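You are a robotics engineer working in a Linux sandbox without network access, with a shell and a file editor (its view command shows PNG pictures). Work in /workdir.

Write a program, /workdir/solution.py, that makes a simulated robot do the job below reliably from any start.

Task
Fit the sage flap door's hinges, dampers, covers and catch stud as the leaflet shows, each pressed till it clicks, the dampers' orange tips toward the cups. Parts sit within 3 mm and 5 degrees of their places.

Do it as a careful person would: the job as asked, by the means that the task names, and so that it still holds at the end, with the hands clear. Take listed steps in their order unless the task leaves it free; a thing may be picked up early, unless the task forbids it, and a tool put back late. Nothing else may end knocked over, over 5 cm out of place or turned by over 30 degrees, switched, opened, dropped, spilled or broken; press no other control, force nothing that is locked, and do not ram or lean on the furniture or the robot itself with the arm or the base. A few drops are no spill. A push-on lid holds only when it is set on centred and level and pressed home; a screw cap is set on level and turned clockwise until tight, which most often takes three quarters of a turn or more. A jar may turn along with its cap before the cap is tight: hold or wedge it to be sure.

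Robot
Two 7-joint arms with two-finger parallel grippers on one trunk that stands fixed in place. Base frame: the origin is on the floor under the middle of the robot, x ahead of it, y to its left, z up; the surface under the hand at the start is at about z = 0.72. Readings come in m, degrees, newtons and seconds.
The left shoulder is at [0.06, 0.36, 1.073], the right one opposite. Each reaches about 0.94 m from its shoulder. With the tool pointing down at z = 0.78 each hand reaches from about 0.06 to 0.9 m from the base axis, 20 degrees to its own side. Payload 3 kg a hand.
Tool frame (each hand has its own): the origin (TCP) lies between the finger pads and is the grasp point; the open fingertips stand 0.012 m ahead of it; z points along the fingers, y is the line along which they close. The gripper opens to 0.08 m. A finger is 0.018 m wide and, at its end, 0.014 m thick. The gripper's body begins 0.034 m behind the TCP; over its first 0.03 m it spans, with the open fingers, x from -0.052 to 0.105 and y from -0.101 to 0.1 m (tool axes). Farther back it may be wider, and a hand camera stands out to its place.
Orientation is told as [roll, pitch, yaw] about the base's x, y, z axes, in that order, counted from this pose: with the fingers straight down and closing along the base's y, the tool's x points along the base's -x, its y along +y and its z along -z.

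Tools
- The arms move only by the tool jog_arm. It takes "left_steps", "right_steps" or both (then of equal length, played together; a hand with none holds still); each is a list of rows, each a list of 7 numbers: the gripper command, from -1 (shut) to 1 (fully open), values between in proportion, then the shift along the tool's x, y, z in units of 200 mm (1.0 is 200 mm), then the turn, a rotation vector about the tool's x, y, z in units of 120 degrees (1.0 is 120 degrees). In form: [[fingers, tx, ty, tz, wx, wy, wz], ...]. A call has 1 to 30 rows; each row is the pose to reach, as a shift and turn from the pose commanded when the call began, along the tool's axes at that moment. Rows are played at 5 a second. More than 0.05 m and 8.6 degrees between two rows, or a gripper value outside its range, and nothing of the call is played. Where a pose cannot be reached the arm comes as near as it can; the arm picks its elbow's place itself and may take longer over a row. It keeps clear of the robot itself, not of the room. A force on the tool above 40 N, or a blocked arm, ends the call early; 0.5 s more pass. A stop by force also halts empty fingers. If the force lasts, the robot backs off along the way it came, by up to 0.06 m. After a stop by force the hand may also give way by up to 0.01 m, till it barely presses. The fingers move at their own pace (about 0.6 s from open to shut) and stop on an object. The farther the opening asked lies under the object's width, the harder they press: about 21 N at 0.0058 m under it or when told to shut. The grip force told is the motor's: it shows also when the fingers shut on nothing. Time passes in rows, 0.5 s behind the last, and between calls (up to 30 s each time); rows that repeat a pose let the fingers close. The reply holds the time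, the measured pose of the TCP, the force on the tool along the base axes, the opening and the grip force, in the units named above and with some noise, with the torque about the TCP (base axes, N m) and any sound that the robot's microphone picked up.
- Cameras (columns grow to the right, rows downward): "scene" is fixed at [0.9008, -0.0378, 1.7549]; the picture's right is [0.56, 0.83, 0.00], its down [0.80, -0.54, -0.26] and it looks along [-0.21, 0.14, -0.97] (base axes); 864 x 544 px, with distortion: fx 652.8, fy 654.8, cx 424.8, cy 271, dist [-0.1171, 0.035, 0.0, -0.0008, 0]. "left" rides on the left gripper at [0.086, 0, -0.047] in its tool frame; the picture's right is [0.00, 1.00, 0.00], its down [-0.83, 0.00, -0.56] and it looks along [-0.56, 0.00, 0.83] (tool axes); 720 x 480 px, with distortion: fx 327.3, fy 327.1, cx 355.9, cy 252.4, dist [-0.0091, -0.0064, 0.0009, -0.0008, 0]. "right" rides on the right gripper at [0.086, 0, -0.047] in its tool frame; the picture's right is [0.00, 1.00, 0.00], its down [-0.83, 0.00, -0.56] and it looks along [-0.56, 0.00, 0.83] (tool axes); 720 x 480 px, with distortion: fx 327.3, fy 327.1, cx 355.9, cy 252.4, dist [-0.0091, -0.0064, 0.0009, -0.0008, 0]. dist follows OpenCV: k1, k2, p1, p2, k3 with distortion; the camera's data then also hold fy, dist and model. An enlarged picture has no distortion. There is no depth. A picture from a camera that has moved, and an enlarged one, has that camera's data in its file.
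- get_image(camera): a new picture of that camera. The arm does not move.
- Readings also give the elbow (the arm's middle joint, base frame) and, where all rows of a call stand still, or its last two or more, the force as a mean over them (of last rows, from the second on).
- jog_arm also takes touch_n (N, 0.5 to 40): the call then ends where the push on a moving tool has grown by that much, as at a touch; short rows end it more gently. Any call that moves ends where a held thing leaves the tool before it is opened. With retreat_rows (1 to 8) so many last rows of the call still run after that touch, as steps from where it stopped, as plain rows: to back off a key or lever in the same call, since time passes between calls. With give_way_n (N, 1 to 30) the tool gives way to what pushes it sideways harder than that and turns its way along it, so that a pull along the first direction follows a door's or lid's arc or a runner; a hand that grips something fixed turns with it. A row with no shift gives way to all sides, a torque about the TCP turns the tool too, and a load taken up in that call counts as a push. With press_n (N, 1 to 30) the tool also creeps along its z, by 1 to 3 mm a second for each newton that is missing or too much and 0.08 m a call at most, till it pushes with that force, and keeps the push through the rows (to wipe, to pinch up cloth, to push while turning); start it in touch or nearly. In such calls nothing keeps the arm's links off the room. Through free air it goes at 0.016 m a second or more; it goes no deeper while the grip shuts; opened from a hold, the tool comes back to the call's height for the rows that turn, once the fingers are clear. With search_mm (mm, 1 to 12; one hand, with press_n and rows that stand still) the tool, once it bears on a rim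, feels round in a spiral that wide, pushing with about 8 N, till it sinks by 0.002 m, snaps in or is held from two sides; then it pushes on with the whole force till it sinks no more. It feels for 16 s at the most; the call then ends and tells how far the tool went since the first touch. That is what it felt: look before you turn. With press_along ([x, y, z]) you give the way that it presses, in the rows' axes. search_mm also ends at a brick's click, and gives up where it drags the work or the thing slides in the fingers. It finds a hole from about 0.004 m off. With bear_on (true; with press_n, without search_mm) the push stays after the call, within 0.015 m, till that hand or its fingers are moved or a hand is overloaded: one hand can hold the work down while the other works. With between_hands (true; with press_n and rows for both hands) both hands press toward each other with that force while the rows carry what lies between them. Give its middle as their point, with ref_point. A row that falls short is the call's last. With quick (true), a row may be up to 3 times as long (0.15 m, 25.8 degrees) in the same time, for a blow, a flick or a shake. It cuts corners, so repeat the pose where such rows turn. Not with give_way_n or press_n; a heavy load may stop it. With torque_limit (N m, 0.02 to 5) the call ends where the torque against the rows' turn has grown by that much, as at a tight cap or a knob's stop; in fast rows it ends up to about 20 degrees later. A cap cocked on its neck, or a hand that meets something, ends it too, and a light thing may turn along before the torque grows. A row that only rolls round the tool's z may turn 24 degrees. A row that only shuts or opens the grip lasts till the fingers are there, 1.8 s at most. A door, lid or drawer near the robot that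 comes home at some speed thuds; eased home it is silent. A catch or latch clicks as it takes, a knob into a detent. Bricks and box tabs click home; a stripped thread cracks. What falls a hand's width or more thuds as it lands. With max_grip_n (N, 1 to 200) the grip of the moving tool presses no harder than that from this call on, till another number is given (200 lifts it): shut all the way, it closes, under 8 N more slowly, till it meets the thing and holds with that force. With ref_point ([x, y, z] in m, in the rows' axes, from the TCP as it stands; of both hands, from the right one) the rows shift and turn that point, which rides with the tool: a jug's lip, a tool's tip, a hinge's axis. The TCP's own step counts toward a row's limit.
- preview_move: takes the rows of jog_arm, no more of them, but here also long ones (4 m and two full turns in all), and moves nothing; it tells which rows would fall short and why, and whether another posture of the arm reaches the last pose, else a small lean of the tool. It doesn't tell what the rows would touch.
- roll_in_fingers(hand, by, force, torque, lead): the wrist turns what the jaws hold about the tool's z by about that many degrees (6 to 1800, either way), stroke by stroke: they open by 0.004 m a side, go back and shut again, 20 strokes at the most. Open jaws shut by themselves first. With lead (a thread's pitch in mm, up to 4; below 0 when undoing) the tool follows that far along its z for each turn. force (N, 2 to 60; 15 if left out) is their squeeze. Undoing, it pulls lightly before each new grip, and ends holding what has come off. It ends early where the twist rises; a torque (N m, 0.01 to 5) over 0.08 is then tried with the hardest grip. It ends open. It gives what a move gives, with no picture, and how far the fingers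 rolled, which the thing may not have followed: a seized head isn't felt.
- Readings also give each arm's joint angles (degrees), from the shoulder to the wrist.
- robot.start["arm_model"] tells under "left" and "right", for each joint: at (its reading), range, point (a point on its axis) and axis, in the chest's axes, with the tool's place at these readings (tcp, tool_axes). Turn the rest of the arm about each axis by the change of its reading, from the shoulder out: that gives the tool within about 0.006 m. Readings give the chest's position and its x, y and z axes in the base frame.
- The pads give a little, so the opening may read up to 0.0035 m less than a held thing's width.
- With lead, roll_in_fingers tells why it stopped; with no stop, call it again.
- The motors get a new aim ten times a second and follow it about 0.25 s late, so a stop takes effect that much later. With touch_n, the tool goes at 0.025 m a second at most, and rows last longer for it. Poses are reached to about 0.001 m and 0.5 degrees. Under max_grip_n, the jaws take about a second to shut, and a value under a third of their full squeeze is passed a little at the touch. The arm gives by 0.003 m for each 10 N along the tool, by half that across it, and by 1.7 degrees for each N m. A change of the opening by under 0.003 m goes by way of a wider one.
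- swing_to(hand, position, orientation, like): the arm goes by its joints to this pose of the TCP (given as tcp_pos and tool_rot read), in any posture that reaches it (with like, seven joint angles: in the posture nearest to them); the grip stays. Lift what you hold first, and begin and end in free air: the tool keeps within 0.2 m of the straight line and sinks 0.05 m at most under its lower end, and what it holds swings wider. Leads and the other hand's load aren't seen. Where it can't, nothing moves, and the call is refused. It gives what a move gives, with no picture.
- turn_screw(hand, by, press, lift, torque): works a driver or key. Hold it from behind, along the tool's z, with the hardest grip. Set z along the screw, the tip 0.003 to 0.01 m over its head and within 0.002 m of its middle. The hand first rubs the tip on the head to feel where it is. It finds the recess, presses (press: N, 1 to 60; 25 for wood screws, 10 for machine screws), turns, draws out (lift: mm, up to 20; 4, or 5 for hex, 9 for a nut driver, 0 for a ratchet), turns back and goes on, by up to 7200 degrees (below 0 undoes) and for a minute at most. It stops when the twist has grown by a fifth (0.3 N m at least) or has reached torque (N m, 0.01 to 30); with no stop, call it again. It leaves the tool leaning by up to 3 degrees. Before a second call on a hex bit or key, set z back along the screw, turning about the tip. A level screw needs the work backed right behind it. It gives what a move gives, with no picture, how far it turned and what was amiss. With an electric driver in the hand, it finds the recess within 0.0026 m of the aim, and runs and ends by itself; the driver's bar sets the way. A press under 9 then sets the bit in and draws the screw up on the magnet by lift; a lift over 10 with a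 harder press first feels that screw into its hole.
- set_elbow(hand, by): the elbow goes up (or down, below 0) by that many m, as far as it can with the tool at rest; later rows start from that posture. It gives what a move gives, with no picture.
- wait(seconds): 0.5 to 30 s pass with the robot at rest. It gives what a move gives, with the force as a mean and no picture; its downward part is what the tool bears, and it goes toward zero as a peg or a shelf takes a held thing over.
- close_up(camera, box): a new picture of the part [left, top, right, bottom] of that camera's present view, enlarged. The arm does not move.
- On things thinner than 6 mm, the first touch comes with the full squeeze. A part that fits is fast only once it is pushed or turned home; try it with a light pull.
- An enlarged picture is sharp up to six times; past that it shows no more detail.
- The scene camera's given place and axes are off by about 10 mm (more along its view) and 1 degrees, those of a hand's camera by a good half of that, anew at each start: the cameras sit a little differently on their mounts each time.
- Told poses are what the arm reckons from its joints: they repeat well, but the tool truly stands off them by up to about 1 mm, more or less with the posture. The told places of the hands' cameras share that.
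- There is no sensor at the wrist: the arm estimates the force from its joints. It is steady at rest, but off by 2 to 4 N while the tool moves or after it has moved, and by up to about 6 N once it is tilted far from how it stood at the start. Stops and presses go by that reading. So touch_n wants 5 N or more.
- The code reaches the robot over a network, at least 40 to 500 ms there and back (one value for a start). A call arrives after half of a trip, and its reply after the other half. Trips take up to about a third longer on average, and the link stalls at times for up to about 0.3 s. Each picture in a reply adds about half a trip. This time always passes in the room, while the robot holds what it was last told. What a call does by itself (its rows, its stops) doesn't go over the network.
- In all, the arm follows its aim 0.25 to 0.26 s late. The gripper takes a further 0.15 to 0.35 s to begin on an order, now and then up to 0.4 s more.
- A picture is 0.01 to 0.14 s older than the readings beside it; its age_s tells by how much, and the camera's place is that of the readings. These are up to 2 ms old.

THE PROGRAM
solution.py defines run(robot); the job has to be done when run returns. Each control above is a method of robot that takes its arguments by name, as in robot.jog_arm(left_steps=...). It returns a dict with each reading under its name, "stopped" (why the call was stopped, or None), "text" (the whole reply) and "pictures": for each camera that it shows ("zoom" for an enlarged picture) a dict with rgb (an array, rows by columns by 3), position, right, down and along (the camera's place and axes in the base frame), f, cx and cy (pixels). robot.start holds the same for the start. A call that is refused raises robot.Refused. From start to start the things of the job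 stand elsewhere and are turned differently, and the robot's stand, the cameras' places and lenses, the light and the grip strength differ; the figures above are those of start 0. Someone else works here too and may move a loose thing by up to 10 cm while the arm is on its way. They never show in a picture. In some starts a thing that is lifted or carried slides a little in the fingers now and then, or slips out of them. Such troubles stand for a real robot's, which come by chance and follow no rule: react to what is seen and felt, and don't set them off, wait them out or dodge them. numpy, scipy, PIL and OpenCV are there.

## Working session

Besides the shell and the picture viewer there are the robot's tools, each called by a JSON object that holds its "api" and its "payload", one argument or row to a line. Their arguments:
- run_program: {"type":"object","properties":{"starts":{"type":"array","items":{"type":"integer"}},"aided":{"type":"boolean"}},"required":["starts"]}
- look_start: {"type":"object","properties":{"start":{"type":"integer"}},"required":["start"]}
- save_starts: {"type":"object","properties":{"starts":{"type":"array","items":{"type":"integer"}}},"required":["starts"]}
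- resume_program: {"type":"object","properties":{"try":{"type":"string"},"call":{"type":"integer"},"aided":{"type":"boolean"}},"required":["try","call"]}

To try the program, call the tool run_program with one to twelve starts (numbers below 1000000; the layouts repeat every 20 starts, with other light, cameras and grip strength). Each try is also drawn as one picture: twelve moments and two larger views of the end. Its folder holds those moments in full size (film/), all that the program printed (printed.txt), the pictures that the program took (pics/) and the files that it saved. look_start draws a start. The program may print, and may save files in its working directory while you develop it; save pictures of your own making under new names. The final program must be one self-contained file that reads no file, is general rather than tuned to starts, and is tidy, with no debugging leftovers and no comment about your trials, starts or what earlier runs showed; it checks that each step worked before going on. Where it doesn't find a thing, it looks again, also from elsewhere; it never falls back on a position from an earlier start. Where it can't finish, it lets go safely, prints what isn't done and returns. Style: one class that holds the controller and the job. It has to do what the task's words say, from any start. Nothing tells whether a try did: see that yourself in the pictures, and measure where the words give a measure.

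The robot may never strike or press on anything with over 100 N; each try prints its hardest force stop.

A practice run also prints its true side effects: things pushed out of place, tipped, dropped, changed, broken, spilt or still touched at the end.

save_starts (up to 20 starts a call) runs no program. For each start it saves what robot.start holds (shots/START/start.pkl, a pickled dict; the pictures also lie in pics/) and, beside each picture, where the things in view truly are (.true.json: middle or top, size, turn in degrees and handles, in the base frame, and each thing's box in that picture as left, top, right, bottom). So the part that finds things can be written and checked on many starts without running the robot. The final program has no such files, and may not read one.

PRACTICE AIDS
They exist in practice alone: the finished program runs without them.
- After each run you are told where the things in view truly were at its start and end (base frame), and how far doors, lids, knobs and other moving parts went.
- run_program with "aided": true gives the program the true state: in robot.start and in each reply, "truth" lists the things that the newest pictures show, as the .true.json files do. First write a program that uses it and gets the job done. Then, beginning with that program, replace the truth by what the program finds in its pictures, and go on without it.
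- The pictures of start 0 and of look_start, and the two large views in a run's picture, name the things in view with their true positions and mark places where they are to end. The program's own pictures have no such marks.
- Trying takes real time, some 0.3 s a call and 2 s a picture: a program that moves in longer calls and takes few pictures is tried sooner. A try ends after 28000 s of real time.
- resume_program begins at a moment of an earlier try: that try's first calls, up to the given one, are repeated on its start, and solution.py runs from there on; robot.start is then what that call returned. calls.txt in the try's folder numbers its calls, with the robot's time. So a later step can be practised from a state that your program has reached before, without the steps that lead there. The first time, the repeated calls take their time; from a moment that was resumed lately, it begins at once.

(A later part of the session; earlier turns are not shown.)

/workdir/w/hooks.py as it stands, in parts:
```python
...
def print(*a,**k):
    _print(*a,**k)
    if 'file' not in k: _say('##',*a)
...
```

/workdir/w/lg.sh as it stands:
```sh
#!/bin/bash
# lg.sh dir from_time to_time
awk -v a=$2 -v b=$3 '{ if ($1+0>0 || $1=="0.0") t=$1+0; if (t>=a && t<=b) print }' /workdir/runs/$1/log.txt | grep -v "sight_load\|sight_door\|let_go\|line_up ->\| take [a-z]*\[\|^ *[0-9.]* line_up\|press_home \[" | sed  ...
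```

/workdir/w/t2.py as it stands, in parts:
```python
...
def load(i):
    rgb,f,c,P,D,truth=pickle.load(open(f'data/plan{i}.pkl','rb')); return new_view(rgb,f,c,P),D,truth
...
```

{"api": "run_program", "payload": {
  "starts": [201,203,204,208,209,214]
}}

```text
start 201: the program ran to its end; ended at 723 s after 336 calls; force stops 0; side effects: none; picture: runs/031_start201/film.png
truly, at the start (base frame, m): sage flap door middle [0.51, -0.116, 0.731], turned -91.0 degrees; press-in hinge middle [0.411, 0.155, 0.746], turned -90.0 degrees; soft-close damper middle [0.293, -0.156, 0.731], turned -7.0 degrees; arm cover middle [0.331, -0.318, 0.727], turned -61.0 degrees; press-in hinge middle [0.541, 0.155, 0.746], turned -90.0 degrees; soft-close damper middle [0.306, 0.033, 0.731], turned 85.0 degrees; arm cover middle [0.373, 0.07, 0.729], turned 32.0 degrees; catch stud middle [0.25, 0.064, 0.73], turned 59.0 degrees; yellow socket breaker middle [0.664, -0.505, 0.761], turned -90.0 degrees; black leakage switch middle [0.775, -0.44, 0.761], turned -90.0 degrees; surge cartridge middle [0.535, -0.495, 0.732], turned -90.0 degrees; green light breaker middle [0.664, -0.555, 0.761], turned -90.0 degrees; surge protector base middle [0.775, -0.5, 0.749], turned -90.0 degrees; red main switch middle [0.775, -0.56, 0.761], turned -90.0 degrees; purple hob breaker middle [0.664, -0.605, 0.761], turned -90.0 degrees; green earth bar middle [0.523, -0.58, 0.731], turned -90.0 degrees
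truly, at the end (base frame, m): sage flap door middle [0.51, -0.116, 0.731], turned -91.0 degrees; press-in hinge middle [0.519, 0.035, 0.754], turned -101.0 degrees; soft-close damper middle [0.29, -0.111, 0.732], turned 41.0 degrees; arm cover middle [0.384, -0.243, 0.729], turned -174.0 degrees; press-in hinge middle [0.541, 0.155, 0.746], turned -90.0 degrees; soft-close damper middle [0.306, 0.033, 0.731], turned 85.0 degrees; arm cover middle [0.615, 0.01, 0.734], turned 4.0 degrees; catch stud middle [0.451, -0.041, 0.751], turned 64.0 degrees; blue neutral bar middle [0.523, -0.68, 0.731], turned -90.0 degrees; green earth bar middle [0.523, -0.58, 0.731], turned -90.0 degrees
prep the stud slipped out of the fingers
dropped h18 h0 s179 d0 d89 c122 c162
610 try s179 -> h18 h0 d0 d89 c122 c162 s0
704 try d89 -> h18 h0 d0 d89 c122 c162 s0
710 try c162 ! the arm can't rise      ~~~~~~~~^^
  File "solution.py", line 2188, in g
    r=f(self,*a,**k)
  File "solution.py", line 1751, in survey
    coarse, fine = self.plans(camera)
                   ~~~~~~~~~~^^^^^^^^
  File "solution.py", line 1697, in plans
    self.stand_back(camera)
    ~~~~~~~~~~~~~~~^^^^^^^^
  File "solution.py", line 1672, in stand_back
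    self.park(*HANDS)
    ~~~~~~~~~^^^^^^^^
  File "solution.py", line 2208, in _pk
    t=self.readings['time_s']; _park(self,*hands)
                               ~~~~~^^^^^^^^^^^^^
  File "solution.py", line 1655, in park
    self.travel(hand, aside)
    ~~~~~~~~~~~^^^^^^^^^^^^^
  File "solution.py", line 1646, in travel
    require(self.tool(hand)[2, 3] > 0.9, "the arm can't rise")
    ~~~~~~~^^^^^^^^^^^^^^^^^^^^^^^^^^^^^^^^^^^^^^^^^^^^^^^^^^^
  File "solution.py", line 1544, in require
    raise RuntimeError(trouble)
RuntimeError: the arm can't rise

sim 723s real 683s cpu 164s

start 203: the program ran to its end; ended at 1138 s after 528 calls; force stops 0; side effects: fd cover1 is still touched; picture: runs/031_start203/film.png
truly, at the start (base frame, m): sage flap door middle [0.634, -0.02, 0.731], turned -37.0 degrees; press-in hinge middle [0.393, 0.117, 0.746], turned -45.0 degrees; soft-close damper middle [0.287, 0.048, 0.731], turned -165.0 degrees; arm cover middle [0.484, -0.123, 0.727], turned 47.0 degrees; press-in hinge middle [0.485, 0.209, 0.746], turned -45.0 degrees; soft-close damper middle [0.434, -0.076, 0.731], turned -2.0 degrees; arm cover middle [0.618, -0.243, 0.727], turned 67.0 degrees; catch stud middle [0.522, -0.159, 0.73], turned 15.0 degrees; flap door leaflet middle [0.867, 0.235, 0.794], turned -42.0 degrees; surge cartridge middle [0.94, -0.255, 0.732], turned -45.0 degrees; green earth bar middle [0.992, -0.323, 0.731], turned -45.0 degrees
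truly, at the end (base frame, m): sage flap door middle [0.634, -0.02, 0.731], turned -37.0 degrees; press-in hinge middle [0.57, 0.042, 0.754], turned 44.0 degrees; soft-close damper middle [0.287, 0.048, 0.731], turned -165.0 degrees; arm cover middle [0.589, -0.083, 0.748], turned 154.0 degrees; press-in hinge middle [0.485, 0.209, 0.746], turned -45.0 degrees; soft-close damper middle [0.494, 0.039, 0.752], turned -82.0 degrees; arm cover middle [0.518, 0.007, 0.951], turned 174.0 degrees; catch stud middle [0.673, -0.069, 0.751], turned -67.0 degrees
prep the stud slipped out of the fingers
dropped h0 h18 s179 d0 c3 c154 d89
602 try s179 -> h0 h18 d0 c3 c154 d89 s0
700 try c154 -> h0 h18 d0 c3 d89 s0 c6
736 try d89 -> h0 h18 d0 c3 s0 c6 d90
802 try d90 solution.py:2191: UserWarning: Gimbal lock detected. Setting third angle to zero since it is not possible to uniquely determine all angles.
  if r is not None and name!='sight_load': _say('  ',name,'->',_short(r))
solution.py:2187: UserWarning: Gimbal lock detected. Setting third angle to zero since it is not possible to uniquely determine all angles.
  _F[0]=self; _say(name,*map(_short,a),*[f'{x}={_short(y)}' for x,y in k.items()])
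-> h0 h18 d0 c3 s0 c6 d90
858 try d90 -> h0 h18 d0 c3 s0 c6 d0
898 try c6 drag ! the cover can't be taken -> h0 h18 d0 s0 d0 c3 c178
981 try s0 -> h0 h18 d0 d0 c3 c178 s0
1035 try c178 ! it found no way there; nothing moved tion.py", line 1655, in park
    self.travel(hand, aside)
    ~~~~~~~~~~~^^^^^^^^^^^^^
  File "solution.py", line 1647, in travel
    self.unwind(hand, raised(goal, 0.97))
    ~~~~~~~~~~~^^^^^^^^^^^^^^^^^^^^^^^^^^
  File "solution.py", line 2188, in g
    r=f(self,*a,**k)
  File "solution.py", line 1613, in unwind
    self.readings = self.heed(self.robot.swing_to(
                              ~~~~~~~~~~~~~~~~~~~^
        hand=hand, position=goal[:3, 3].tolist(), orientation=angles_of(goal @ DOWN).tolist(),
        ^^^^^^^^^^^^^^^^^^^^^^^^^^^^^^^^^^^^^^^^^^^^^^^^^^^^^^^^^^^^^^^^^^^^^^^^^^^^^^^^^^^^^^
        like=EASY_JOINTS))
        ^^^^^^^^^^^^^^^^^
           ~~~~~~~~~~~~^^
Refused: it found no way there; nothing moved

sim 1138s real 993s cpu 271s

start 204: the program ran to its end; ended at 595 s after 290 calls; force stops 0; side effects: none; picture: runs/031_start204/film.png
truly, at the start (base frame, m): sage flap door middle [0.621, 0.02, 0.731], turned -42.0 degrees; press-in hinge middle [0.313, 0.065, 0.738], turned 4.0 degrees; soft-close damper middle [0.457, -0.031, 0.731], turned 175.0 degrees; arm cover middle [0.419, -0.071, 0.727], turned -116.0 degrees; press-in hinge middle [0.45, 0.244, 0.746], turned -45.0 degrees; soft-close damper middle [0.541, -0.124, 0.731], turned 6.0 degrees; arm cover middle [0.585, -0.208, 0.727], turned -2.0 degrees; catch stud middle [0.473, -0.092, 0.73], turned 7.0 degrees; flap door leaflet middle [0.815, 0.252, 0.794], turned -48.0 degrees; surge cartridge middle [0.905, -0.219, 0.732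], turned -45.0 degrees
truly, at the end (base frame, m): sage flap door middle [0.621, 0.02, 0.731], turned -42.0 degrees; soft-close damper middle [0.638, 0.024, 0.752], turned -41.0 degrees; arm cover middle [0.56, 0.09, 0.748], turned -99.0 degrees; press-in hinge middle [0.45, 0.244, 0.746], turned -45.0 degrees; soft-close damper middle [0.647, -0.085, 0.752], turned -42.0 degrees; arm cover middle [0.578, -0.125, 0.729], turned -86.0 degrees; catch stud middle [0.473, -0.092, 0.73], turned 7.0 degrees; flap door leaflet middle [0.815, 0.252, 0.794], turned -48.0 degrees; surge cartridge middle [0.905, -0.219, 0.732], turned -45.0 degrees; black leakage switch middle [1.036, -0.011, 0.761], turned -45.0 degrees; yellow socket breaker middle [1.003, -0.135, 0.761], turned -45.0 degrees
prep the fingers met something at the stud
dropped h23 h0 c1 s0 d0 d90 c8
482 try d0 -> h23 h0 c1 s0 d90 c8 d0
530 try d90 -> h23 h0 c1 s0 c8 d0 d0
sim 595s real 582s cpu 129s

start 208: the program ran to its end; ended at 43 s after 20 calls; force stops 0; side effects: none; picture: runs/031_start208/film.png
truly, at the start (base frame, m): sage flap door middle [0.646, 0.141, 0.731], turned -48.0 degrees; press-in hinge middle [0.393, 0.259, 0.746], turned -45.0 degrees; soft-close damper middle [0.455, 0.131, 0.731], turned 109.0 degrees; arm cover middle [0.391, 0.119, 0.727], turned -128.0 degrees; press-in hinge middle [0.485, 0.351, 0.746], turned -45.0 degrees; soft-close damper middle [0.29, 0.181, 0.731], turned -171.0 degrees; arm cover middle [0.497, 0.072, 0.727], turned -6.0 degrees; catch stud middle [0.576, 0.424, 0.73], turned -126.0 degrees; flap door leaflet middle [0.841, 0.34, 0.794], turned -47.0 degrees
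truly, at the end (base frame, m): sage flap door middle [0.646, 0.141, 0.731], turned -48.0 degrees; press-in hinge middle [0.393, 0.259, 0.746], turned -45.0 degrees; soft-close damper middle [0.455, 0.131, 0.731], turned 109.0 degrees; arm cover middle [0.391, 0.119, 0.727], turned -128.0 degrees; press-in hinge middle [0.485, 0.351, 0.746], turned -45.0 degrees; soft-close damper middle [0.29, 0.181, 0.731], turned -171.0 degrees; arm cover middle [0.497, 0.072, 0.727], turned -6.0 degrees; catch stud middle [0.576, 0.424, 0.73], turned -126.0 degrees; flap door leaflet middle [0.841, 0.34, 0.794], turned -47.0 degrees; surge cartridge middle [0.94, -0.113, 0.732], turned -45.0 degrees; yellow socket breaker middle [1.039, -0.029, 0.761], turned -45.0 degrees
Traceback (most recent call last):
  File "solution.py", line 2243, in run
    f.calibrate(); f.survey()
    ~~~~~~~~~~~^^
  File "solution.py", line 2188, in g
    r=f(self,*a,**k)
  File "solution.py", line 1734, in calibrate
    left = self.calibrate_hand("left", door)
  File "solution.py", line 2188, in g
    r=f(self,*a,**k)
  File "solution.py", line 1717, in calibrate_hand
    require(len(views) >= 3, f"the {hand} hand's camera doesn't find the door")
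    ~~~~~~~^^^^^^^^^^^^^^^^^^^^^^^^^^^^^^^^^^^^^^^^^^^^^^^^^^^^^^^^^^^^^^^^^^^^
  File "solution.py", line 1544, in require
    raise RuntimeError(trouble)
RuntimeError: the left hand's camera doesn't find the door

sim 43s real 40s cpu 3s

start 209: the program ran to its end; ended at 590 s after 293 calls; force stops 0; side effects: none; picture: runs/031_start209/film.png
truly, at the start (base frame, m): sage flap door middle [0.536, -0.164, 0.731], turned -100.0 degrees; press-in hinge middle [0.461, 0.105, 0.746], turned -90.0 degrees; soft-close damper middle [0.352, 0.042, 0.731], turned 162.0 degrees; arm cover middle [0.352, -0.422, 0.727], turned 72.0 degrees; press-in hinge middle [0.572, 0.132, 0.738], turned -172.0 degrees; soft-close damper middle [0.341, -0.128, 0.731], turned -104.0 degrees; arm cover middle [0.356, -0.063, 0.727], turned -140.0 degrees; catch stud middle [0.374, -0.199, 0.73], turned -104.0 degrees; surge cartridge middle [0.585, -0.545, 0.732], turned -90.0 degrees; yellow socket breaker middle [0.714, -0.555, 0.761], turned -90.0 degrees; black leakage switch middle [0.825, -0.49, 0.761], turned -90.0 degrees; flap door leaflet middle [0.885, -0.191, 0.794], turned -97.0 degrees; green light breaker middle [0.714, -0.605, 0.761], turned -90.0 degrees
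truly, at the end (base frame, m): sage flap door middle [0.536, -0.164, 0.731], turned -100.0 degrees; press-in hinge middle [0.579, -0.263, 0.754], turned -161.0 degrees; soft-close damper middle [0.352, 0.042, 0.731], turned 162.0 degrees; arm cover middle [0.604, -0.148, 0.748], turned 43.0 degrees; press-in hinge middle [0.572, 0.132, 0.738], turned -172.0 degrees; soft-close damper middle [0.47, -0.229, 0.752], turned -98.0 degrees; arm cover middle [0.49, -0.081, 0.748], turned -100.0 degrees; catch stud middle [0.374, -0.199, 0.73], turned -104.0 degrees; surge cartridge middle [0.585, -0.545, 0.732], turned -90.0 degrees; yellow socket breaker middle [0.714, -0.555, 0.761], turned -90.0 degrees; flap door leaflet middle [0.885, -0.191, 0.794], turned -97.0 degrees; green earth bar middle [0.573, -0.63, 0.731], turned -90.0 degrees; black leakage switch middle [0.825, -0.49, 0.761], turned -90.0 degrees
prep the fingers met something at the stud
dropped h18 h3 c176 c5 d0 s1 d0
452 try c176 -> h18 h3 c5 d0 s1 d0 c0
545 try d0 -> h18 h3 c5 s1 d0 c0 d0
sim 590s real 581s cpu 125s

start 214: the program ran to its end; ended at 746 s after 355 calls; force stops 0; side effects: none; picture: runs/031_start214/film.png
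truly, at the start (base frame, m): sage flap door middle [0.616, 0.04, 0.731], turned -44.0 degrees; press-in hinge middle [0.358, 0.153, 0.746], turned -45.0 degrees; soft-close damper middle [0.367, 0.251, 0.731], turned 136.0 degrees; arm cover middle [0.56, -0.17, 0.727], turned -162.0 degrees; press-in hinge middle [0.45, 0.244, 0.746], turned -45.0 degrees; soft-close damper middle [0.616, -0.202, 0.731], turned 89.0 degrees; arm cover middle [0.496, -0.036, 0.729], turned -37.0 degrees; catch stud middle [0.534, -0.112, 0.73], turned 131.0 degrees; surge cartridge middle [0.905, -0.219, 0.732], turned -45.0 degrees
truly, at the end (base frame, m): sage flap door middle [0.616, 0.04, 0.731], turned -44.0 degrees; press-in hinge middle [0.621, 0.032, 0.754], turned -116.0 degrees; soft-close damper middle [0.481, 0.109, 0.752], turned 1.0 degrees; arm cover middle [0.592, -0.011, 0.748], turned 132.0 degrees; press-in hinge middle [0.45, 0.244, 0.746], turned -45.0 degrees; soft-close damper middle [0.558, -0.15, 0.731], turned 77.0 degrees; arm cover middle [0.478, -0.036, 0.727], turned -36.0 degrees; catch stud middle [0.65, -0.057, 0.751], turned -101.0 degrees; surge cartridge middle [0.905, -0.219, 0.732], turned -45.0 degrees; flap door leaflet middle [0.801, 0.236, 0.794], turned -46.0 degrees; yellow socket breaker middle [1.003, -0.135, 0.761], turned -45.0 degrees; green earth bar middle [0.957, -0.288, 0.731], turned -45.0 degrees; black leakage switch middle [1.036, -0.011, 0.761], turned -45.0 degrees; green light breaker middle [1.039, -0.17, 0.761], turned -45.0 degrees; surge protector base middle [1.078, -0.053, 0.749], turned -45.0 degrees; busbar comb middle [1.02, -0.274, 0.735], turned -45.0 degrees
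prep the cover slipped out of the fingers
prep the damper isn't where it was seen
dropped h18 h0 c2 s92 c4 d0 d0
543 try s92 solution.py:2191: UserWarning: Gimbal lock detected. Setting third angle to zero since it is not possible to uniquely determine all angles.
  if r is not None and name!='sight_load': _say('  ',name,'->',_short(r))
solution.py:2187: UserWarning: Gimbal lock detected. Setting third angle to zero since it is not possible to uniquely determine all angles.
  _F[0]=self; _say(name,*map(_short,a),*[f'{x}={_short(y)}' for x,y in k.items()])
-> h18 h0 c2 c4 d0 d0 s90
579 try d0 -> h18 h0 c2 c4 d0 s90 d0
625 try s90 -> h18 h0 c2 c4 d0 d0 s178
680 try s178 -> h18 h0 c2 c4 d0 d0 s0
sim 746s real 665s cpu 142s
```

```bash
cd /workdir; w/lg.sh 031_start208 0 50 200; echo; w/lg.sh 031_start201 690 730 330; echo; w/lg.sh 031_start203 1030 1140 330
```

```text
 0.0 calibrate
 3.7 unwind left [250.0 720.0 1050.0 | -180.0 0.0 -135.0]
 12.8 unwind right [250.0 -720.0 1050.0 | 180.0 0.0 135.0]
 13.9 parked left [-24, -29, -36, 145, -20, 60, -2] [-0.046, 0.3669, 1.3819]
 13.9 parked right [-23, -29, -37, 145, -20, 60, -1] [-0.0472, -0.3678, 1.3809]
 13.9 fit o001_site 0.71 [635.8 106.8 759.8 | -0.2 0.0 -47.9]
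 13.9 calibrate_hand left [635.2 109.2 740.8 | 0.0 0.0 -47.9]
 25.4 fit o002_door 0.40 [635.0 158.3 743.4 | 1.3 -0.7 -48.2]
 31.0 fit o003_door 0.73 [657.9 141.9 728.0 | 0.2 0.4 -48.0]
 36.7 fit o004_door 0.76 [648.8 133.5 724.7 | -0.0 -0.2 -48.2]
 42.6 fit o005_door 0.37 [633.7 131.9 749.0 | 0.0 1.3 -46.1]
 42.6 ## Traceback (most recent call last):
 File "solution.py", line 2243, in run
 f.calibrate(); f.survey()
 ~~~~~~~~~~~^^
 File "solution.py", line 2188, in g
 r=f(self,*a,**k)
 File "solution.py", line 1734, in calibrate
 left = self.calibrate_hand("left", door)
 File "solution.py", line 2188, in g
 r=f(self,*a,**k)
 File "solution.py", line 1717, in calibrate_hand
 require(len(views) >= 3, f"the {hand} hand's camera doesn't find the door")
 ~~~~~~~^^^^^^^^^^^^^^^^^^^^^^^^^^^^^^^^^^^^^^^^^^^^^^^^^^^^^^^^^^^^^^^^^^^^
 File "solution.py", line 1544, in require
 raise RuntimeError(trouble)
RuntimeError: the left hand's camera doesn't find the door

 42.6 ## sim 43s real 40s cpu 3s

 696.8 fit o068_stud 0.73 [450.8 -41.3 780.2 | 0.2 0.1 -90.3]
 696.8 fit o069_stud 0.73 [450.6 -41.5 780.1 | 0.0 -0.0 -90.3]
 696.8 held [-0.3 0.1 15.1 | -179.9 -0.2 149.9]
 700.5 play left 5 {'touch_n': 6} left [-0.3 -0.3 2. ] 0.2deg z 764.9 F [-0.5, -0.3, 2.0] w 0.0166 TOUCH
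 703.8 ## -> h18 h0 d0 d89 c122 c162 s0
 703.8 ## 704 try d89
 703.8 set_aside damper[293.4 -117.2 732.0 | 25.8 -89.7 -156.3]
 703.8 approach damper[293.4 -117.2 732.0 | 25.8 -89.7 -156.3] 
 710.0 sight_part left damper[293.4 -117.2 732.0 | 25.8 -89.7 -156.3]
 710.0 fit o070_damper 0.73 [293.1 -117.6 732.3 | -16.7 -89.3 -113.8]
 710.0 fit o071_damper 0.73 [293.1 -117.6 732.3 | -16.7 -89.3 -113.8]
 710.0 ## -> h18 h0 d0 d89 c122 c162 s0
 710.0 ## 710 try c162
 710.0 set_aside cover[385.0 -242.9 725.9 | 175.1 -16.4 6.2]
 710.0 approach cover[385.0 -242.9 725.9 | 175.1 -16.4 6.2] 
 713.9 play left 10 {} left [ -0.4 0.9 -75.3] 0.3deg z 874.7 F [0.3, 1.0, 0.0] w 0.0595 J [106.1, 29.6, -34.1, 116.7, -19.5, 62.4, -45.3]
 714.7 play left 4 {} left [ -0.3 0.9 -75.5] 0.2deg z 874.5 F [-0.1, 1.5, 0.4] w 0.0595 J [106.0, 29.7, -34.1, 116.6, -19.5, 62.5, -45.3]
 715.7 play left 6 {} left [ 0. 0. -95.6] 0.0deg z 874.4 F [-0.2, 1.6, 0.6] w 0.0595 J [106.0, 29.7, -34.1, 116.6, -19.5, 62.4, -45.3]
 716.6 play left 5 {} left [ -0. -0. -95.6] 0.0deg z 874.4 F [-0.3, 1.6, 0.7] w 0.0595 J [106.0, 29.7, -34.1, 116.6, -19.5, 62.4, -45.3]
 716.6 ## ! the arm can't rise
 716.6 recover
 716.6 back_off left
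 718.9 play left 7 {} left [ 25.1 29.6 -45.8] 0.0deg z 874.4 F [-0.3, 1.7, 0.9] w 0.0695 J [106.0, 29.7, -34.1, 116.6, -19.5, 62.4, -45.3]
 719.7 play left 4 {} left [ 25.1 29.6 -45.8] 0.0deg z 874.4 F [-0.2, 2.0, 1.0] w 0.0695 J [106.0, 29.7, -34.1, 116.6, -19.5, 62.4, -45.3]
 719.7 survey
 720.6 play left 5 {} left [ 0. 0. -75.6] 0.0deg z 874.4 F [0.0, 2.0, 1.0] w 0.0695 J [106.0, 29.7, -34.1, 116.6, -19.5, 62.4, -45.3]
 721.5 play left 4 {} left [ 0. 0. -75.6] 0.0deg z 874.4 F [-0.1, 2.0, 1.0] w 0.0695 J [106.0, 29.7, -34.1, 116.6, -19.5, 62.4, -45.3]
 722.4 play left 6 {} left [ 0. 0. -95.6] 0.0deg z 874.4 F [0.0, 1.9, 1.0] w 0.0695 J [106.0, 29.7, -34.1, 116.6, -19.5, 62.4, -45.3]
 723.3 play left 5 {} left [ -0. 0. -95.6] 0.0deg z 874.4 F [-0.1, 1.7, 0.9] w 0.0695 J [106.0, 29.7, -34.1, 116.6, -19.5, 62.4, -45.3]
 723.3 ## ~~~~~~~~^^
 File "solution.py", line 2188, in g
 r=f(self,*a,**k)
 File "solution.py", line 1751, in survey
 coarse, fine = self.plans(camera)
 ~~~~~~~~~~^^^^^^^^
 File "solution.py", line 1697, in plans
 self.stand_back(camera)
 ~~~~~~~~~~~~~~~^^^^^^^^
 File "solution.py", line 1672, in stand_back
 self.park(*HANDS)
 ~~~~~~~~~^^^^^^^^
 File "solution.py", line 2208, in _pk
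 t=self.readings['time_s']; _park(self,*hands)
 ~~~~~^^^^^^^^^^^^^
 File "solution.py", line 1655, in park
 self.travel(hand, aside)
 ~~~~~~~~~~~^^^^^^^^^^^^^
 File "solution.py", line 1646, in travel
 require(self.tool(hand)[2, 3] > 0.9, "the arm can't rise")
 ~~~~~~~^^^^^^^^^^^^^^^^^^^^^^^^^^^^^^^^^^^^^^^^^^^^^^^^^^^
 File "solution.py", line 1544, in require
 raise RuntimeError(trouble)
RuntimeError: the arm can't rise

 723.3 ## sim 723s real 683s cpu 164s

1031.4 play right 5 {'touch_n': 6} left [0.2 0.1 1.9] 0.3deg z 765.4 F [0.5, 0.7, -1.7] w 0.0169 TOUCH
1034.6 ## -> h0 h18 d0 d0 c3 c178 s0
1034.6 ## 1035 try c178
1034.6 set_aside cover[673.7 6.8 744.4 | -178.6 0.8 142.7]
1034.6 approach cover[673.7 6.8 744.4 | -178.6 0.8 142.7] 
1044.8 unwind right [250.0 -720.0 1050.0 | 180.0 0.0 135.0]
1045.7 parked right [-23, -29, -37, 145, -20, 60, -1] [-0.0481, -0.3691, 1.3811]
1056.5 sight_part left cover[673.7 6.8 744.4 | -178.6 0.8 142.7]
1056.5 fit o104_cover 0.68 [673.5 6.2 744.7 | 179.1 0.4 142.7]
1056.5 fit o105_cover 0.68 [673.5 6.3 744.7 | 179.0 0.5 142.6]
1056.5 approach -> left cost 1.4 grasp [0.0 0.0 -13.0 | 180.0 0.0 -90.0] open 36
1060.4 play left 9 {'touch_n': 8} left [ 0.2 -0.1 0.4] 0.4deg z 758.1 F [0.0, -0.2, -0.6] w 0.0364
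1061.8 play left 3 {} left [-0.1 -0.3 0. ] 0.1deg z 758.1 F [0.25, -0.08, -0.43] w 0.0234
1063.2 hand_over
1071.6 fit o106_cover 0.72 [469.8 -0.2 920.8 | -89.7 75.1 179.5]
1071.6 fit o107_cover 0.72 [469.8 -0.2 920.8 | -89.7 75.1 179.5]
1071.6 held [0.1 0.4 13.5 | 0.9 0.3 -89.7]
1082.8 play right 15 {} left [ 30.4 -67.6 10.9] 22.7deg z 960.9 F [1.4, 0.6, 1.2] w 0.0446 J [96.6, -98.8, -109.9, 149.5, -50.4, 13.5, -209.0]
1083.5 play right 4 {} left [ 28.5 -63. 10.9] 21.9deg z 960.9 F [2.5, 2.2, 1.3] w 0.0446 J [97.2, -98.9, -110.1, 149.5, -50.9, 13.3, -209.5]
1084.5 unwind right [468.8 -68.7 970.0 | -90.3 -75.1 -0.5]
1097.9 play right 3 {} left [-0.7 0.4 0.1] 0.0deg z 921.2 F [0.84, 1.47, 0.34] w 0.0324
1097.9 back_off left
1111.1 unwind left [250.0 720.0 1050.0 | -180.0 0.0 -135.0]
1117.5 parked left [-23, -29, -37, 145, -20, 60, -1] [-0.047, 0.368, 1.381]
1117.5 hand_over -> right cost 3.2 grasp [0.0 0.0 8.5 | 0.0 0.0 0.0] open 45
1117.5 put_down [673.7 7.1 751.6 | 0.0 0.0 -37.3]
1120.6 play right 15 {} left [-17.3 -1.7 -1.3] 24.2deg z 919.8 F [1.6, 1.1, -0.7] w 0.0324 J [-30.3, 34.0, 61.6, 129.5, 89.7, 29.6, 119.0]
1121.4 play right 4 {} left [-17.2 -1.8 -1.5] 24.3deg z 919.6 F [1.9, 0.7, 0.0] w 0.0324 J [-30.2, 34.1, 61.7, 129.5, 89.7, 29.5, 118.9]
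1122.2 play right 4 {} left [ 0. 0.4 -48.9] 0.0deg z 921.1 F [1.1, 1.0, -0.6] w 0.0324 J [-30.4, 33.8, 61.8, 129.5, 89.7, 29.6, 119.2]
1123.1 play right 3 {} left [ -0.1 -0. -45.7] 0.1deg z 924.3 F [0.9, 1.8, 0.1] w 0.0324 J [-31.5, 34.2, 63.1, 129.7, 89.1, 29.0, 119.6]
1123.1 unwind right [673.7 7.1 970.0 | 180.0 0.0 142.7]
1123.1 ## ! it found no way there; nothing moved
1123.1 recover
1123.1 put_down [673.7 7.1 751.6 | 0.0 0.0 -37.3]
1124.0 play right 12 {} left [-54.9 -6.1 -0.1] 80.5deg z 924.2 F [1.2, 1.7, 0.6] w 0.0324 J [-31.4, 34.2, 63.1, 129.7, 89.1, 29.0, 119.6]
1124.8 play right 12 {} left [-55. -6.2 -0.1] 80.2deg z 924.2 F [0.6, 1.3, 0.1] w 0.0324 J [-31.5, 34.2, 63.3, 129.7, 90.0, 28.6, 119.1]
1125.6 play right 4 {} left [ 0.2 0.2 -43.8] 0.1deg z 926.2 F [1.3, 1.0, 0.4] w 0.0324 J [-32.8, 35.1, 64.8, 129.8, 89.2, 27.5, 119.4]
1126.4 play right 3 {} left [ -1. 0.4 -40.9] 0.1deg z 929.1 F [2.2, 1.5, -0.1] w 0.0324 J [-32.5, 33.9, 64.5, 130.1, 89.7, 28.3, 119.7]
1126.4 unwind right [673.7 7.1 970.0 | 180.0 0.0 142.7]
1127.3 play right 3 {} left [ 0.5 0. -18.8] 0.6deg z 931.2 F [2.0, 1.0, 0.8] w 0.0324 J [-32.9, 33.8, 65.0, 130.2, 90.7, 28.2, 118.8]
1128.1 play right 1 {} left [ 0.2 -0.3 -17.5] 0.6deg z 932.5 F [1.6, 0.8, 0.2] w 0.0324 J [-34.2, 35.1, 66.5, 130.2, 89.8, 26.9, 118.9]
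1128.9 play right 3 {} left [ 0.2 0.3 -35.7] 0.1deg z 934.3 F [1.2, 1.0, -0.2] w 0.0324 J [-34.4, 34.7, 66.7, 130.3, 89.7, 27.0, 119.2]
1129.7 play right 2 {} left [ -0.1 0.3 -33. ] 0.4deg z 937.0 F [1.1, 1.5, -0.2] w 0.0324 J [-35.5, 35.6, 68.1, 130.4, 89.5, 26.4, 119.0]
1129.7 unwind right [250.0 -720.0 1050.0 | 180.0 0.0 135.0]
1130.6 play right 2 {} left [ -1. -0.1 -11.1] 0.0deg z 938.9 F [1.4, 1.5, -0.1] w 0.0324 J [-35.8, 35.1, 68.4, 130.7, 89.5, 26.6, 119.3]
1131.6 play right 1 {} left [-0.4 -0.4 -8.5] 0.6deg z 941.5 F [2.0, 0.7, 0.4] w 0.0324 J [-36.8, 35.8, 69.7, 130.7, 89.9, 25.3, 118.5]
1132.4 play right 3 {} left [ -0.7 -0. -25.7] 0.1deg z 944.3 F [1.6, 2.3, 1.2] w 0.0324 J [-36.5, 34.3, 69.3, 130.9, 90.8, 26.4, 118.8]
1133.2 play right 2 {} left [ 0.3 -0. -23.7] 0.1deg z 946.3 F [1.0, 2.3, 0.2] w 0.0324 J [-37.7, 35.7, 70.8, 130.9, 89.5, 25.0, 119.3]
1133.2 unwind right [250.0 -720.0 1050.0 | 180.0 0.0 135.0]
1133.2 survey
1135.1 play right 12 {} left [-62.3 335.1 -34.5] 72.9deg z 950.8 F [1.1, 1.1, -0.1] w 0.0324 J [-38.8, 35.8, 72.0, 131.1, 90.7, 24.6, 118.0]
1135.9 play right 16 {} left [-54.3 293.9 -30.5] 64.0deg z 951.0 F [0.9, 1.9, 0.6] w 0.0324 J [-39.3, 35.2, 72.1, 131.4, 90.4, 24.6, 119.1]
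1136.7 play right 2 {} left [ -0.4 0.6 -16.6] 0.4deg z 953.4 F [0.9, 1.2, 0.4] w 0.0324 J [-41.0, 37.8, 74.4, 131.5, 89.1, 22.5, 119.0]
1137.5 play right 1 {} left [ 0.3 -0.1 -14.3] 0.6deg z 955.7 F [0.9, 1.1, 0.5] w 0.0324 J [-40.4, 35.4, 73.3, 131.6, 91.1, 24.3, 118.8]
1137.5 unwind right [250.0 -720.0 1050.0 | 180.0 0.0 135.0]
1137.5 ## tion.py", line 1655, in park
 self.travel(hand, aside)
 ~~~~~~~~~~~^^^^^^^^^^^^^
 File "solution.py", line 1647, in travel
 self.unwind(hand, raised(goal, 0.97))
 ~~~~~~~~~~~^^^^^^^^^^^^^^^^^^^^^^^^^^
 File "solution.py", line 2188, in g
 r=f(self,*a,**k)
 File "solution.py", line 1613, in unwind
 self.readings = self.heed(self.robot.swing_to(
 ~~~~~~~~~~~~~~~~~~~^
 hand=hand, position=goal[:3, 3].tolist(), orientation=angles_of(goal @ DOWN).tolist(),
 ^^^^^^^^^^^^^^^^^^^^^^^^^^^^^^^^^^^^^^^^^^^^^^^^^^^^^^^^^^^^^^^^^^^^^^^^^^^^^^^^^^^^^^
 like=EASY_JOINTS))
 ^^^^^^^^^^^^^^^^^
 ~~~~~~~~~~~~^^
Refused: it found no way there; nothing moved

1137.5 ## sim 1138s real 993s cpu 271s
```

```bash
cd /workdir; cat w/x5.py; for f in runs/029_*/log.txt runs/030_*/log.txt runs/031_*/log.txt; do awk -v f=$f '/ hand_over *$/{p=1; print f} p{print} /hand_over ->/{p=2; n=0} p==2{n++; if(n>4)p=0}' $f | grep -v "fit o\|sight_load\|^ *\[" | sed 's/  */ /g' | cut -c1-200; done
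```

```text
def run(robot):
    t=time.time(); f=DoorFitter(robot); f.troubles=(RuntimeError,robot.Refused); w=f.world
    J=lambda h: np.round(f.readings[h+'_joint angles']).astype(int).tolist()
    for j in robot.start['arm_model']['left']['joints'] if 'joints' in robot.start['arm_model']['left'] else [robot.start['arm_model']['left']]: print(str(j)[:900])
    g0=[g for g in GRASPS['cover'] if from_below(g)][0]
    for z,elbow in ((1.0,1),(0.92,0),(0.92,1)):
      for spin in (0,180):
        try:
            f.park(*HANDS)
            tools={'right':g0.tool,'left':tool_pose((0,0,0.0085),spin)}
            at=meeting_pose(tools); at[2,3]=z
            f.travel('right',at@tools['right']); f.travel('left',at@tools['left']@BACK); f.move('left',at@tools['left']@pose(-0.01*UP))
            print(z,elbow,spin,'x',np.round((at@tools['left'])[:3,0],1),np.round((at@tools['right'])[:3,0],1),'L',J('left'),'R',J('right'))
            f.back_off('right'); f.park('right')
            if elbow: f.readings=robot.set_elbow(hand='left',by=0.3); print('   elbow',J('left'),f.readings['left_elbow'])
            goal=tool_pose((0.494,-0.236,0.95),-90.4+spin*0.5)
            print('   across',f.follow('left',swing('left',f.tool('left'),goal,0.04)),J('left'))
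        except f.troubles as e: print('!',e)
    print('sim %.0fs real %.0fs cpu %.0fs'%(f.readings['time_s'],time.time()-t,time.process_time()))
runs/029_start185/log.txt
 601.2 hand_over
 612.3 held [-0.3 0.6 9.8 | -0.0 0.4 0.4]
 624.6 play right 3 {} left [-0.3 0.1 0. ] 0.0deg z 932.6 F [0.8, 1.1, 1.64] w 0.0179
 624.6 back_off left
 633.8 unwind left [250.0 720.0 1050.0 | -180.0 0.0 -135.0]
 639.4 parked left [-23, -29, -37, 145, -20, 60, -1] [-0.047, 0.3681, 1.381]
 639.4 hand_over -> right cost 2.1 grasp [0.0 16.0 21.0 | 0.0 0.0 90.0] open 30
 639.4 put_down [635.8 5.8 756.8 | -19.0 0.0 -120.2]
runs/029_start186/log.txt
 470.3 hand_over
 487.8 held [-0.5 0.3 13.8 | -0.9 -0.2 90.1]
 498.9 play right 3 {} left [0.1 0.1 0.1] 0.0deg z 949.8 F [3.63, -4.42, -0.14] w 0.0166
 498.9 back_off left
 509.6 unwind left [250.0 720.0 1050.0 | -180.0 0.0 -135.0]
 510.9 parked left [-23, -29, -37, 145, -20, 60, -1] [-0.046, 0.3678, 1.382]
 510.9 hand_over -> right cost 2.3 grasp [0.0 0.0 16.0 | 0.0 0.0 0.0] open 30
 510.9 put_down [543.7 17.7 751.1 | 0.2 -0.2 145.9]
runs/030_start206/log.txt
 545.0 hand_over
 561.8 held [-0.4 0.3 13.5 | -0.4 -0.0 30.0]
 575.7 play right 3 {} left [0. 0. 0.1] 0.6deg z 920.1 F [-5.59, -4.06, 2.35] w 0.016
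 575.7 back_off left
 587.4 unwind left [250.0 720.0 1050.0 | -180.0 0.0 -135.0]
 588.8 parked left [-23, -29, -37, 145, -20, 60, -2] [-0.047, 0.3679, 1.3818]
 588.8 hand_over -> right cost 2.3 grasp [0.0 0.0 16.0 | 0.0 0.0 60.0] open 30
 588.8 put_down [542.0 17.6 750.4 | 0.1 -0.0 146.1]
runs/031_start201/log.txt
 649.9 hand_over
 660.4 held [-0.7 0.3 13.4 | 0.7 -0.4 -59.6]
 673.3 play left 3 {} left [-0.5 0.2 0. ] 0.0deg z 920.0 F [0.49, -1.2, 1.29] w 0.0166
 673.3 back_off right
 684.1 unwind right [250.0 -720.0 1050.0 | 180.0 0.0 135.0]
 685.7 parked right [-23, -29, -37, 146, -20, 60, -1] [-0.047, -0.3678, 1.3809]
 685.7 hand_over -> left cost 1.4 grasp [0.0 0.0 16.0 | 0.0 0.0 -30.0] open 30
 685.7 put_down [451.1 -40.8 749.8 | 0.0 0.0 -90.5]
runs/031_start203/log.txt
 643.3 hand_over
 657.8 held [-0.1 0.2 14.3 | -0.0 -0.4 -0.0]
 670.3 play left 3 {} left [0. 0.1 0.1] 0.1deg z 920.6 F [0.87, 1.46, 1.68] w 0.0166
 670.3 back_off right
 681.1 unwind right [250.0 -720.0 1050.0 | 180.0 0.0 135.0]
 682.6 parked right [-23, -29, -37, 145, -19, 60, -1] [-0.0471, -0.368, 1.382]
 682.6 hand_over -> left cost 1.9 grasp [0.0 0.0 16.0 | 0.0 0.0 -90.0] open 30
 682.6 put_down [661.2 -58.8 749.8 | 0.0 0.0 -37.3]
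runs/031_start203/log.txt
1063.2 hand_over
1071.6 held [0.1 0.4 13.5 | 0.9 0.3 -89.7]
1082.8 play right 15 {} left [ 30.4 -67.6 10.9] 22.7deg z 960.9 F [1.4, 0.6, 1.2] w 0.0446 J [96.6, -98.8, -109.9, 149.5, -50.4, 13.5, -209.0]
1083.5 play right 4 {} left [ 28.5 -63. 10.9] 21.9deg z 960.9 F [2.5, 2.2, 1.3] w 0.0446 J [97.2, -98.9, -110.1, 149.5, -50.9, 13.3, -209.5]
1084.5 unwind right [468.8 -68.7 970.0 | -90.3 -75.1 -0.5]
1097.9 play right 3 {} left [-0.7 0.4 0.1] 0.0deg z 921.2 F [0.84, 1.47, 0.34] w 0.0324
1097.9 back_off left
1111.1 unwind left [250.0 720.0 1050.0 | -180.0 0.0 -135.0]
1117.5 parked left [-23, -29, -37, 145, -20, 60, -1] [-0.047, 0.368, 1.381]
1117.5 hand_over -> right cost 3.2 grasp [0.0 0.0 8.5 | 0.0 0.0 0.0] open 45
1117.5 put_down [673.7 7.1 751.6 | 0.0 0.0 -37.3]
1120.6 play right 15 {} left [-17.3 -1.7 -1.3] 24.2deg z 919.8 F [1.6, 1.1, -0.7] w 0.0324 J [-30.3, 34.0, 61.6, 129.5, 89.7, 29.6, 119.0]
1121.4 play right 4 {} left [-17.2 -1.8 -1.5] 24.3deg z 919.6 F [1.9, 0.7, 0.0] w 0.0324 J [-30.2, 34.1, 61.7, 129.5, 89.7, 29.5, 118.9]
1122.2 play right 4 {} left [ 0. 0.4 -48.9] 0.0deg z 921.1 F [1.1, 1.0, -0.6] w 0.0324 J [-30.4, 33.8, 61.8, 129.5, 89.7, 29.6, 119.2]
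runs/031_start209/log.txt
 491.1 hand_over
 502.6 held [-0.1 0.2 10.3 | 0.7 -0.3 -89.9]
 516.3 play left 3 {} left [ 0. -0.2 0. ] 0.1deg z 920.6 F [-4.4, -1.27, -0.77] w 0.0322
 516.3 back_off right
 527.0 unwind right [250.0 -720.0 1050.0 | 180.0 0.0 135.0]
 528.6 parked right [-23, -29, -37, 145, -20, 60, -2] [-0.0469, -0.3692, 1.3809]
 528.6 hand_over -> left cost 2.9 grasp [0.0 0.0 8.5 | 0.0 0.0 0.0] open 45
 528.6 put_down [489.8 -79.9 751.6 | 0.0 0.0 -99.6]
runs/031_start214/log.txt
 694.9 hand_over
 704.0 held [0.0 0.2 13.9 | 0.4 0.3 -119.9]
 717.3 play left 3 {} left [0. 0. 0.] 0.0deg z 919.4 F [-2.74, 0.33, 0.04] w 0.0169
 717.3 back_off right
 728.3 unwind right [250.0 -720.0 1050.0 | 180.0 0.0 135.0]
 730.5 parked right [-23, -29, -37, 145, -20, 60, -1] [-0.0471, -0.3681, 1.3821]
 730.5 hand_over -> left cost 1.3 grasp [0.0 0.0 16.0 | 0.0 0.0 30.0] open 30
 730.5 put_down [649.6 -56.0 749.8 | 0.0 0.0 -44.0]
```

```bash
cd /workdir; python3 - <<'E'
import pickle,numpy as np
s=pickle.load(open('shots/0/start.pkl','rb')) if __import__('os').path.exists('shots/0/start.pkl') else None
if s is None:
    import glob; s=pickle.load(open(glob.glob('shots/*/start.pkl')[0],'rb'))
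for h in ('left','right'):
    print(h); m=s['arm_model'][h]
    for k,v in m.items():
        if isinstance(v,list) and isinstance(v[0],dict):
            for j in v: print('  ',j)
        else: print(' ',k,v)
E
grep -rl "preview" w/*.py runs/*/printed.txt | head; cat w/reach.py | head -60
```

```text
left
  at [15.23, -8.56, 6.1, 141.21, 1.27, 47.37, 20.45]
  range [[-164.0, 164.0], [-99.0, 99.0], [-164.0, 164.0], [6.0, 174.0], [-164.0, 164.0], [-33.0, 179.0], [-209.0, 119.0]]
  point [[0.06, 0.36, 0.0], [0.06, 0.36, 0.0], [0.0146, 0.3724, 0.3125], [0.0906, 0.3426, 0.3247], [0.4069, 0.2229, 0.125], [0.4069, 0.2229, 0.125], [0.4892, 0.1922, 0.0179]]
  axis [[0.0, 0.0, -1.0], [0.2627, 0.9649, 0.0], [0.1436, -0.0391, -0.9889], [0.3627, 0.9318, 0.0158], [-0.6888, 0.2566, 0.678], [0.3486, 0.9373, -0.0005], [0.0011, 0.0001, 1.0]]
  slides [False, False, False, False, False, False, False]
  tcp [0.4891, 0.1922, -0.0821]
  tool_axes [[-1.0, -0.0007, 0.0011], [-0.0007, 1.0, -0.0001], [-0.0011, -0.0001, -1.0]]
right
  at [7.78, 4.11, 5.14, 129.13, -0.47, 46.8, 13.28]
  range [[-164.0, 164.0], [-99.0, 99.0], [-164.0, 164.0], [6.0, 174.0], [-164.0, 164.0], [-33.0, 179.0], [-209.0, 119.0]]
  point [[0.06, -0.36, 0.0], [0.06, -0.36, 0.0], [0.0824, -0.3569, 0.3152], [0.1626, -0.3385, 0.3093], [0.4902, -0.2621, 0.1065], [0.4902, -0.2621, 0.1065], [0.5758, -0.242, -0.0005]]
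  axis [[0.0, 0.0, 1.0], [-0.1353, 0.9908, 0.0], [0.0709, 0.0097, 0.9974], [-0.2233, 0.9747, 0.0064], [0.7094, 0.167, -0.6847], [-0.2288, 0.9735, 0.0005], [-0.0004, 0.0004, -1.0]]
  slides [False, False, False, False, False, False, False]
  tcp [0.5757, -0.2419, -0.1005]
  tool_axes [[-1.0, 0.0009, 0.0004], [0.0009, 1.0, 0.0004], [-0.0004, 0.0004, -1.0]]
import json,numpy as np
S={'L':np.array([0.06,0.36]),'R':np.array([0.06,-0.36])}
for i in range(20):
    t=json.load(open(f'shots/{i}/pics/000_scene.true.json'))['things']
    d=t[0]; a=np.radians(d['yaw']); ex=np.array([np.cos(a),np.sin(a)]); ey=np.array([-ex[1],ex[0]]); c=np.array(d['centre'][:2])
    o=[]
    for s in(-1,1):
        o.append(' '.join('%s %.3f/%.3f'%(k,np.linalg.norm(c+s*.115*ex+.085*ey-v),np.linalg.norm(c+s*.115*ex+.124*ey-v)) for k,v in S.items()))
    st=c-0.062*ey
    loc=[(x['name'].split()[-1][:2],int(1e3*(np.array(x['centre'][:2])-c)@ex),int(1e3*(np.array(x['centre'][:2])-c)@ey)) for x in t[1:8]]
    print(i,d['yaw'],' | '.join(o),'| stud %.3f'%min(np.linalg.norm(st-v) for v in S.values()),'parts max %.2f'%max(min(np.linalg.norm(np.array(x['centre'][:2])-v) for v in S.values()) for x in t[1:8]), ' '.join('%s(%d,%d)'%l for l in loc if abs(l[1])<260 and abs(l[2])<200))
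```

```bash
cd /workdir; grep -l " L \[" runs/*/printed.txt; grep -h -A2 " L \[" runs/*/printed.txt | cut -c1-200 | head -40; sed -n 1,200p runs/031_start203/calls.txt | tail -3; ls runs/031_start203 | head -5; grep -n "1063.2 s\|1061.8 s\|1034.6 s" runs/031_start203/calls.txt; grep -n "703.8 s\|710.0 s" runs/031_start201/calls.txt
```

```text
runs/026_start1/printed.txt
1.0 1 0 x [-0.  0.  1.] [-1.  0. -0.] L [66, 13, -47, 142, 112, 88, 30] R [122, -83, -92, 143, 54, 8, -51]
   elbow [66, 13, -47, 142, 112, 88, 30] [0.166, 0.2691, 1.3678]
   across True [83, 50, -44, 74, 35, 69, -53]
1.0 1 180 x [-1. -0. -0.] [-0.  0.  1.] L [120, -78, -92, 143, 58, 14, -53] R [62, 13, -41, 141, 113, 86, 30]
   elbow [146, -16, -125, 141, 102, 69, -64] [0.2071, 0.3769, 1.3642]
   across False [164, -75, -94, 102, -68, 60, 81]
0.92 0 0 x [-0.  0.  1.] [-1.  0. -0.] L [61, 28, -41, 139, 118, 98, 24] R [125, -86, -102, 139, 55, 12, -62]
   across True [88, 54, -52, 74, 43, 72, -56]
0.92 0 180 x [-1. -0. -0.] [-0.  0.  1.] L [122, -86, -102, 141, 49, 13, -57] R [51, 26, -29, 138, 117, 93, 23]
   across False [164, -79, -94, 102, -73, 61, 82]
0.92 1 0 x [-0.  0.  1.] [-1.  0. -0.] L [61, 29, -42, 139, 118, 99, 25] R [128, -75, -104, 137, 70, 21, -71]
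   elbow [29, 22, -10, 138, 110, 86, 20] [0.2371, 0.2778, 1.335]
   across True [64, 42, -13, 76, 10, 64, -42]
0.92 1 180 x [-1. -0. -0.] [-0.  0.  1.] L [122, -86, -103, 141, 48, 13, -57] R [61, 29, -39, 138, 120, 97, 25]
   elbow [162, -28, -143, 137, 101, 70, -74] [0.2701, 0.3741, 1.323]
   across False [164, -80, -94, 102, -74, 62, 82]
198 419.1 s close_up
199 419.2 s close_up
200 419.3 s close_up
calls.txt
film
film.png
log.txt
o001_site.jpg
470:470 1034.6 s jog_arm
482:482 1061.8 s jog_arm
483:483 1063.2 s jog_arm
321:321 703.8 s jog_arm
324:324 710.0 s jog_arm
```

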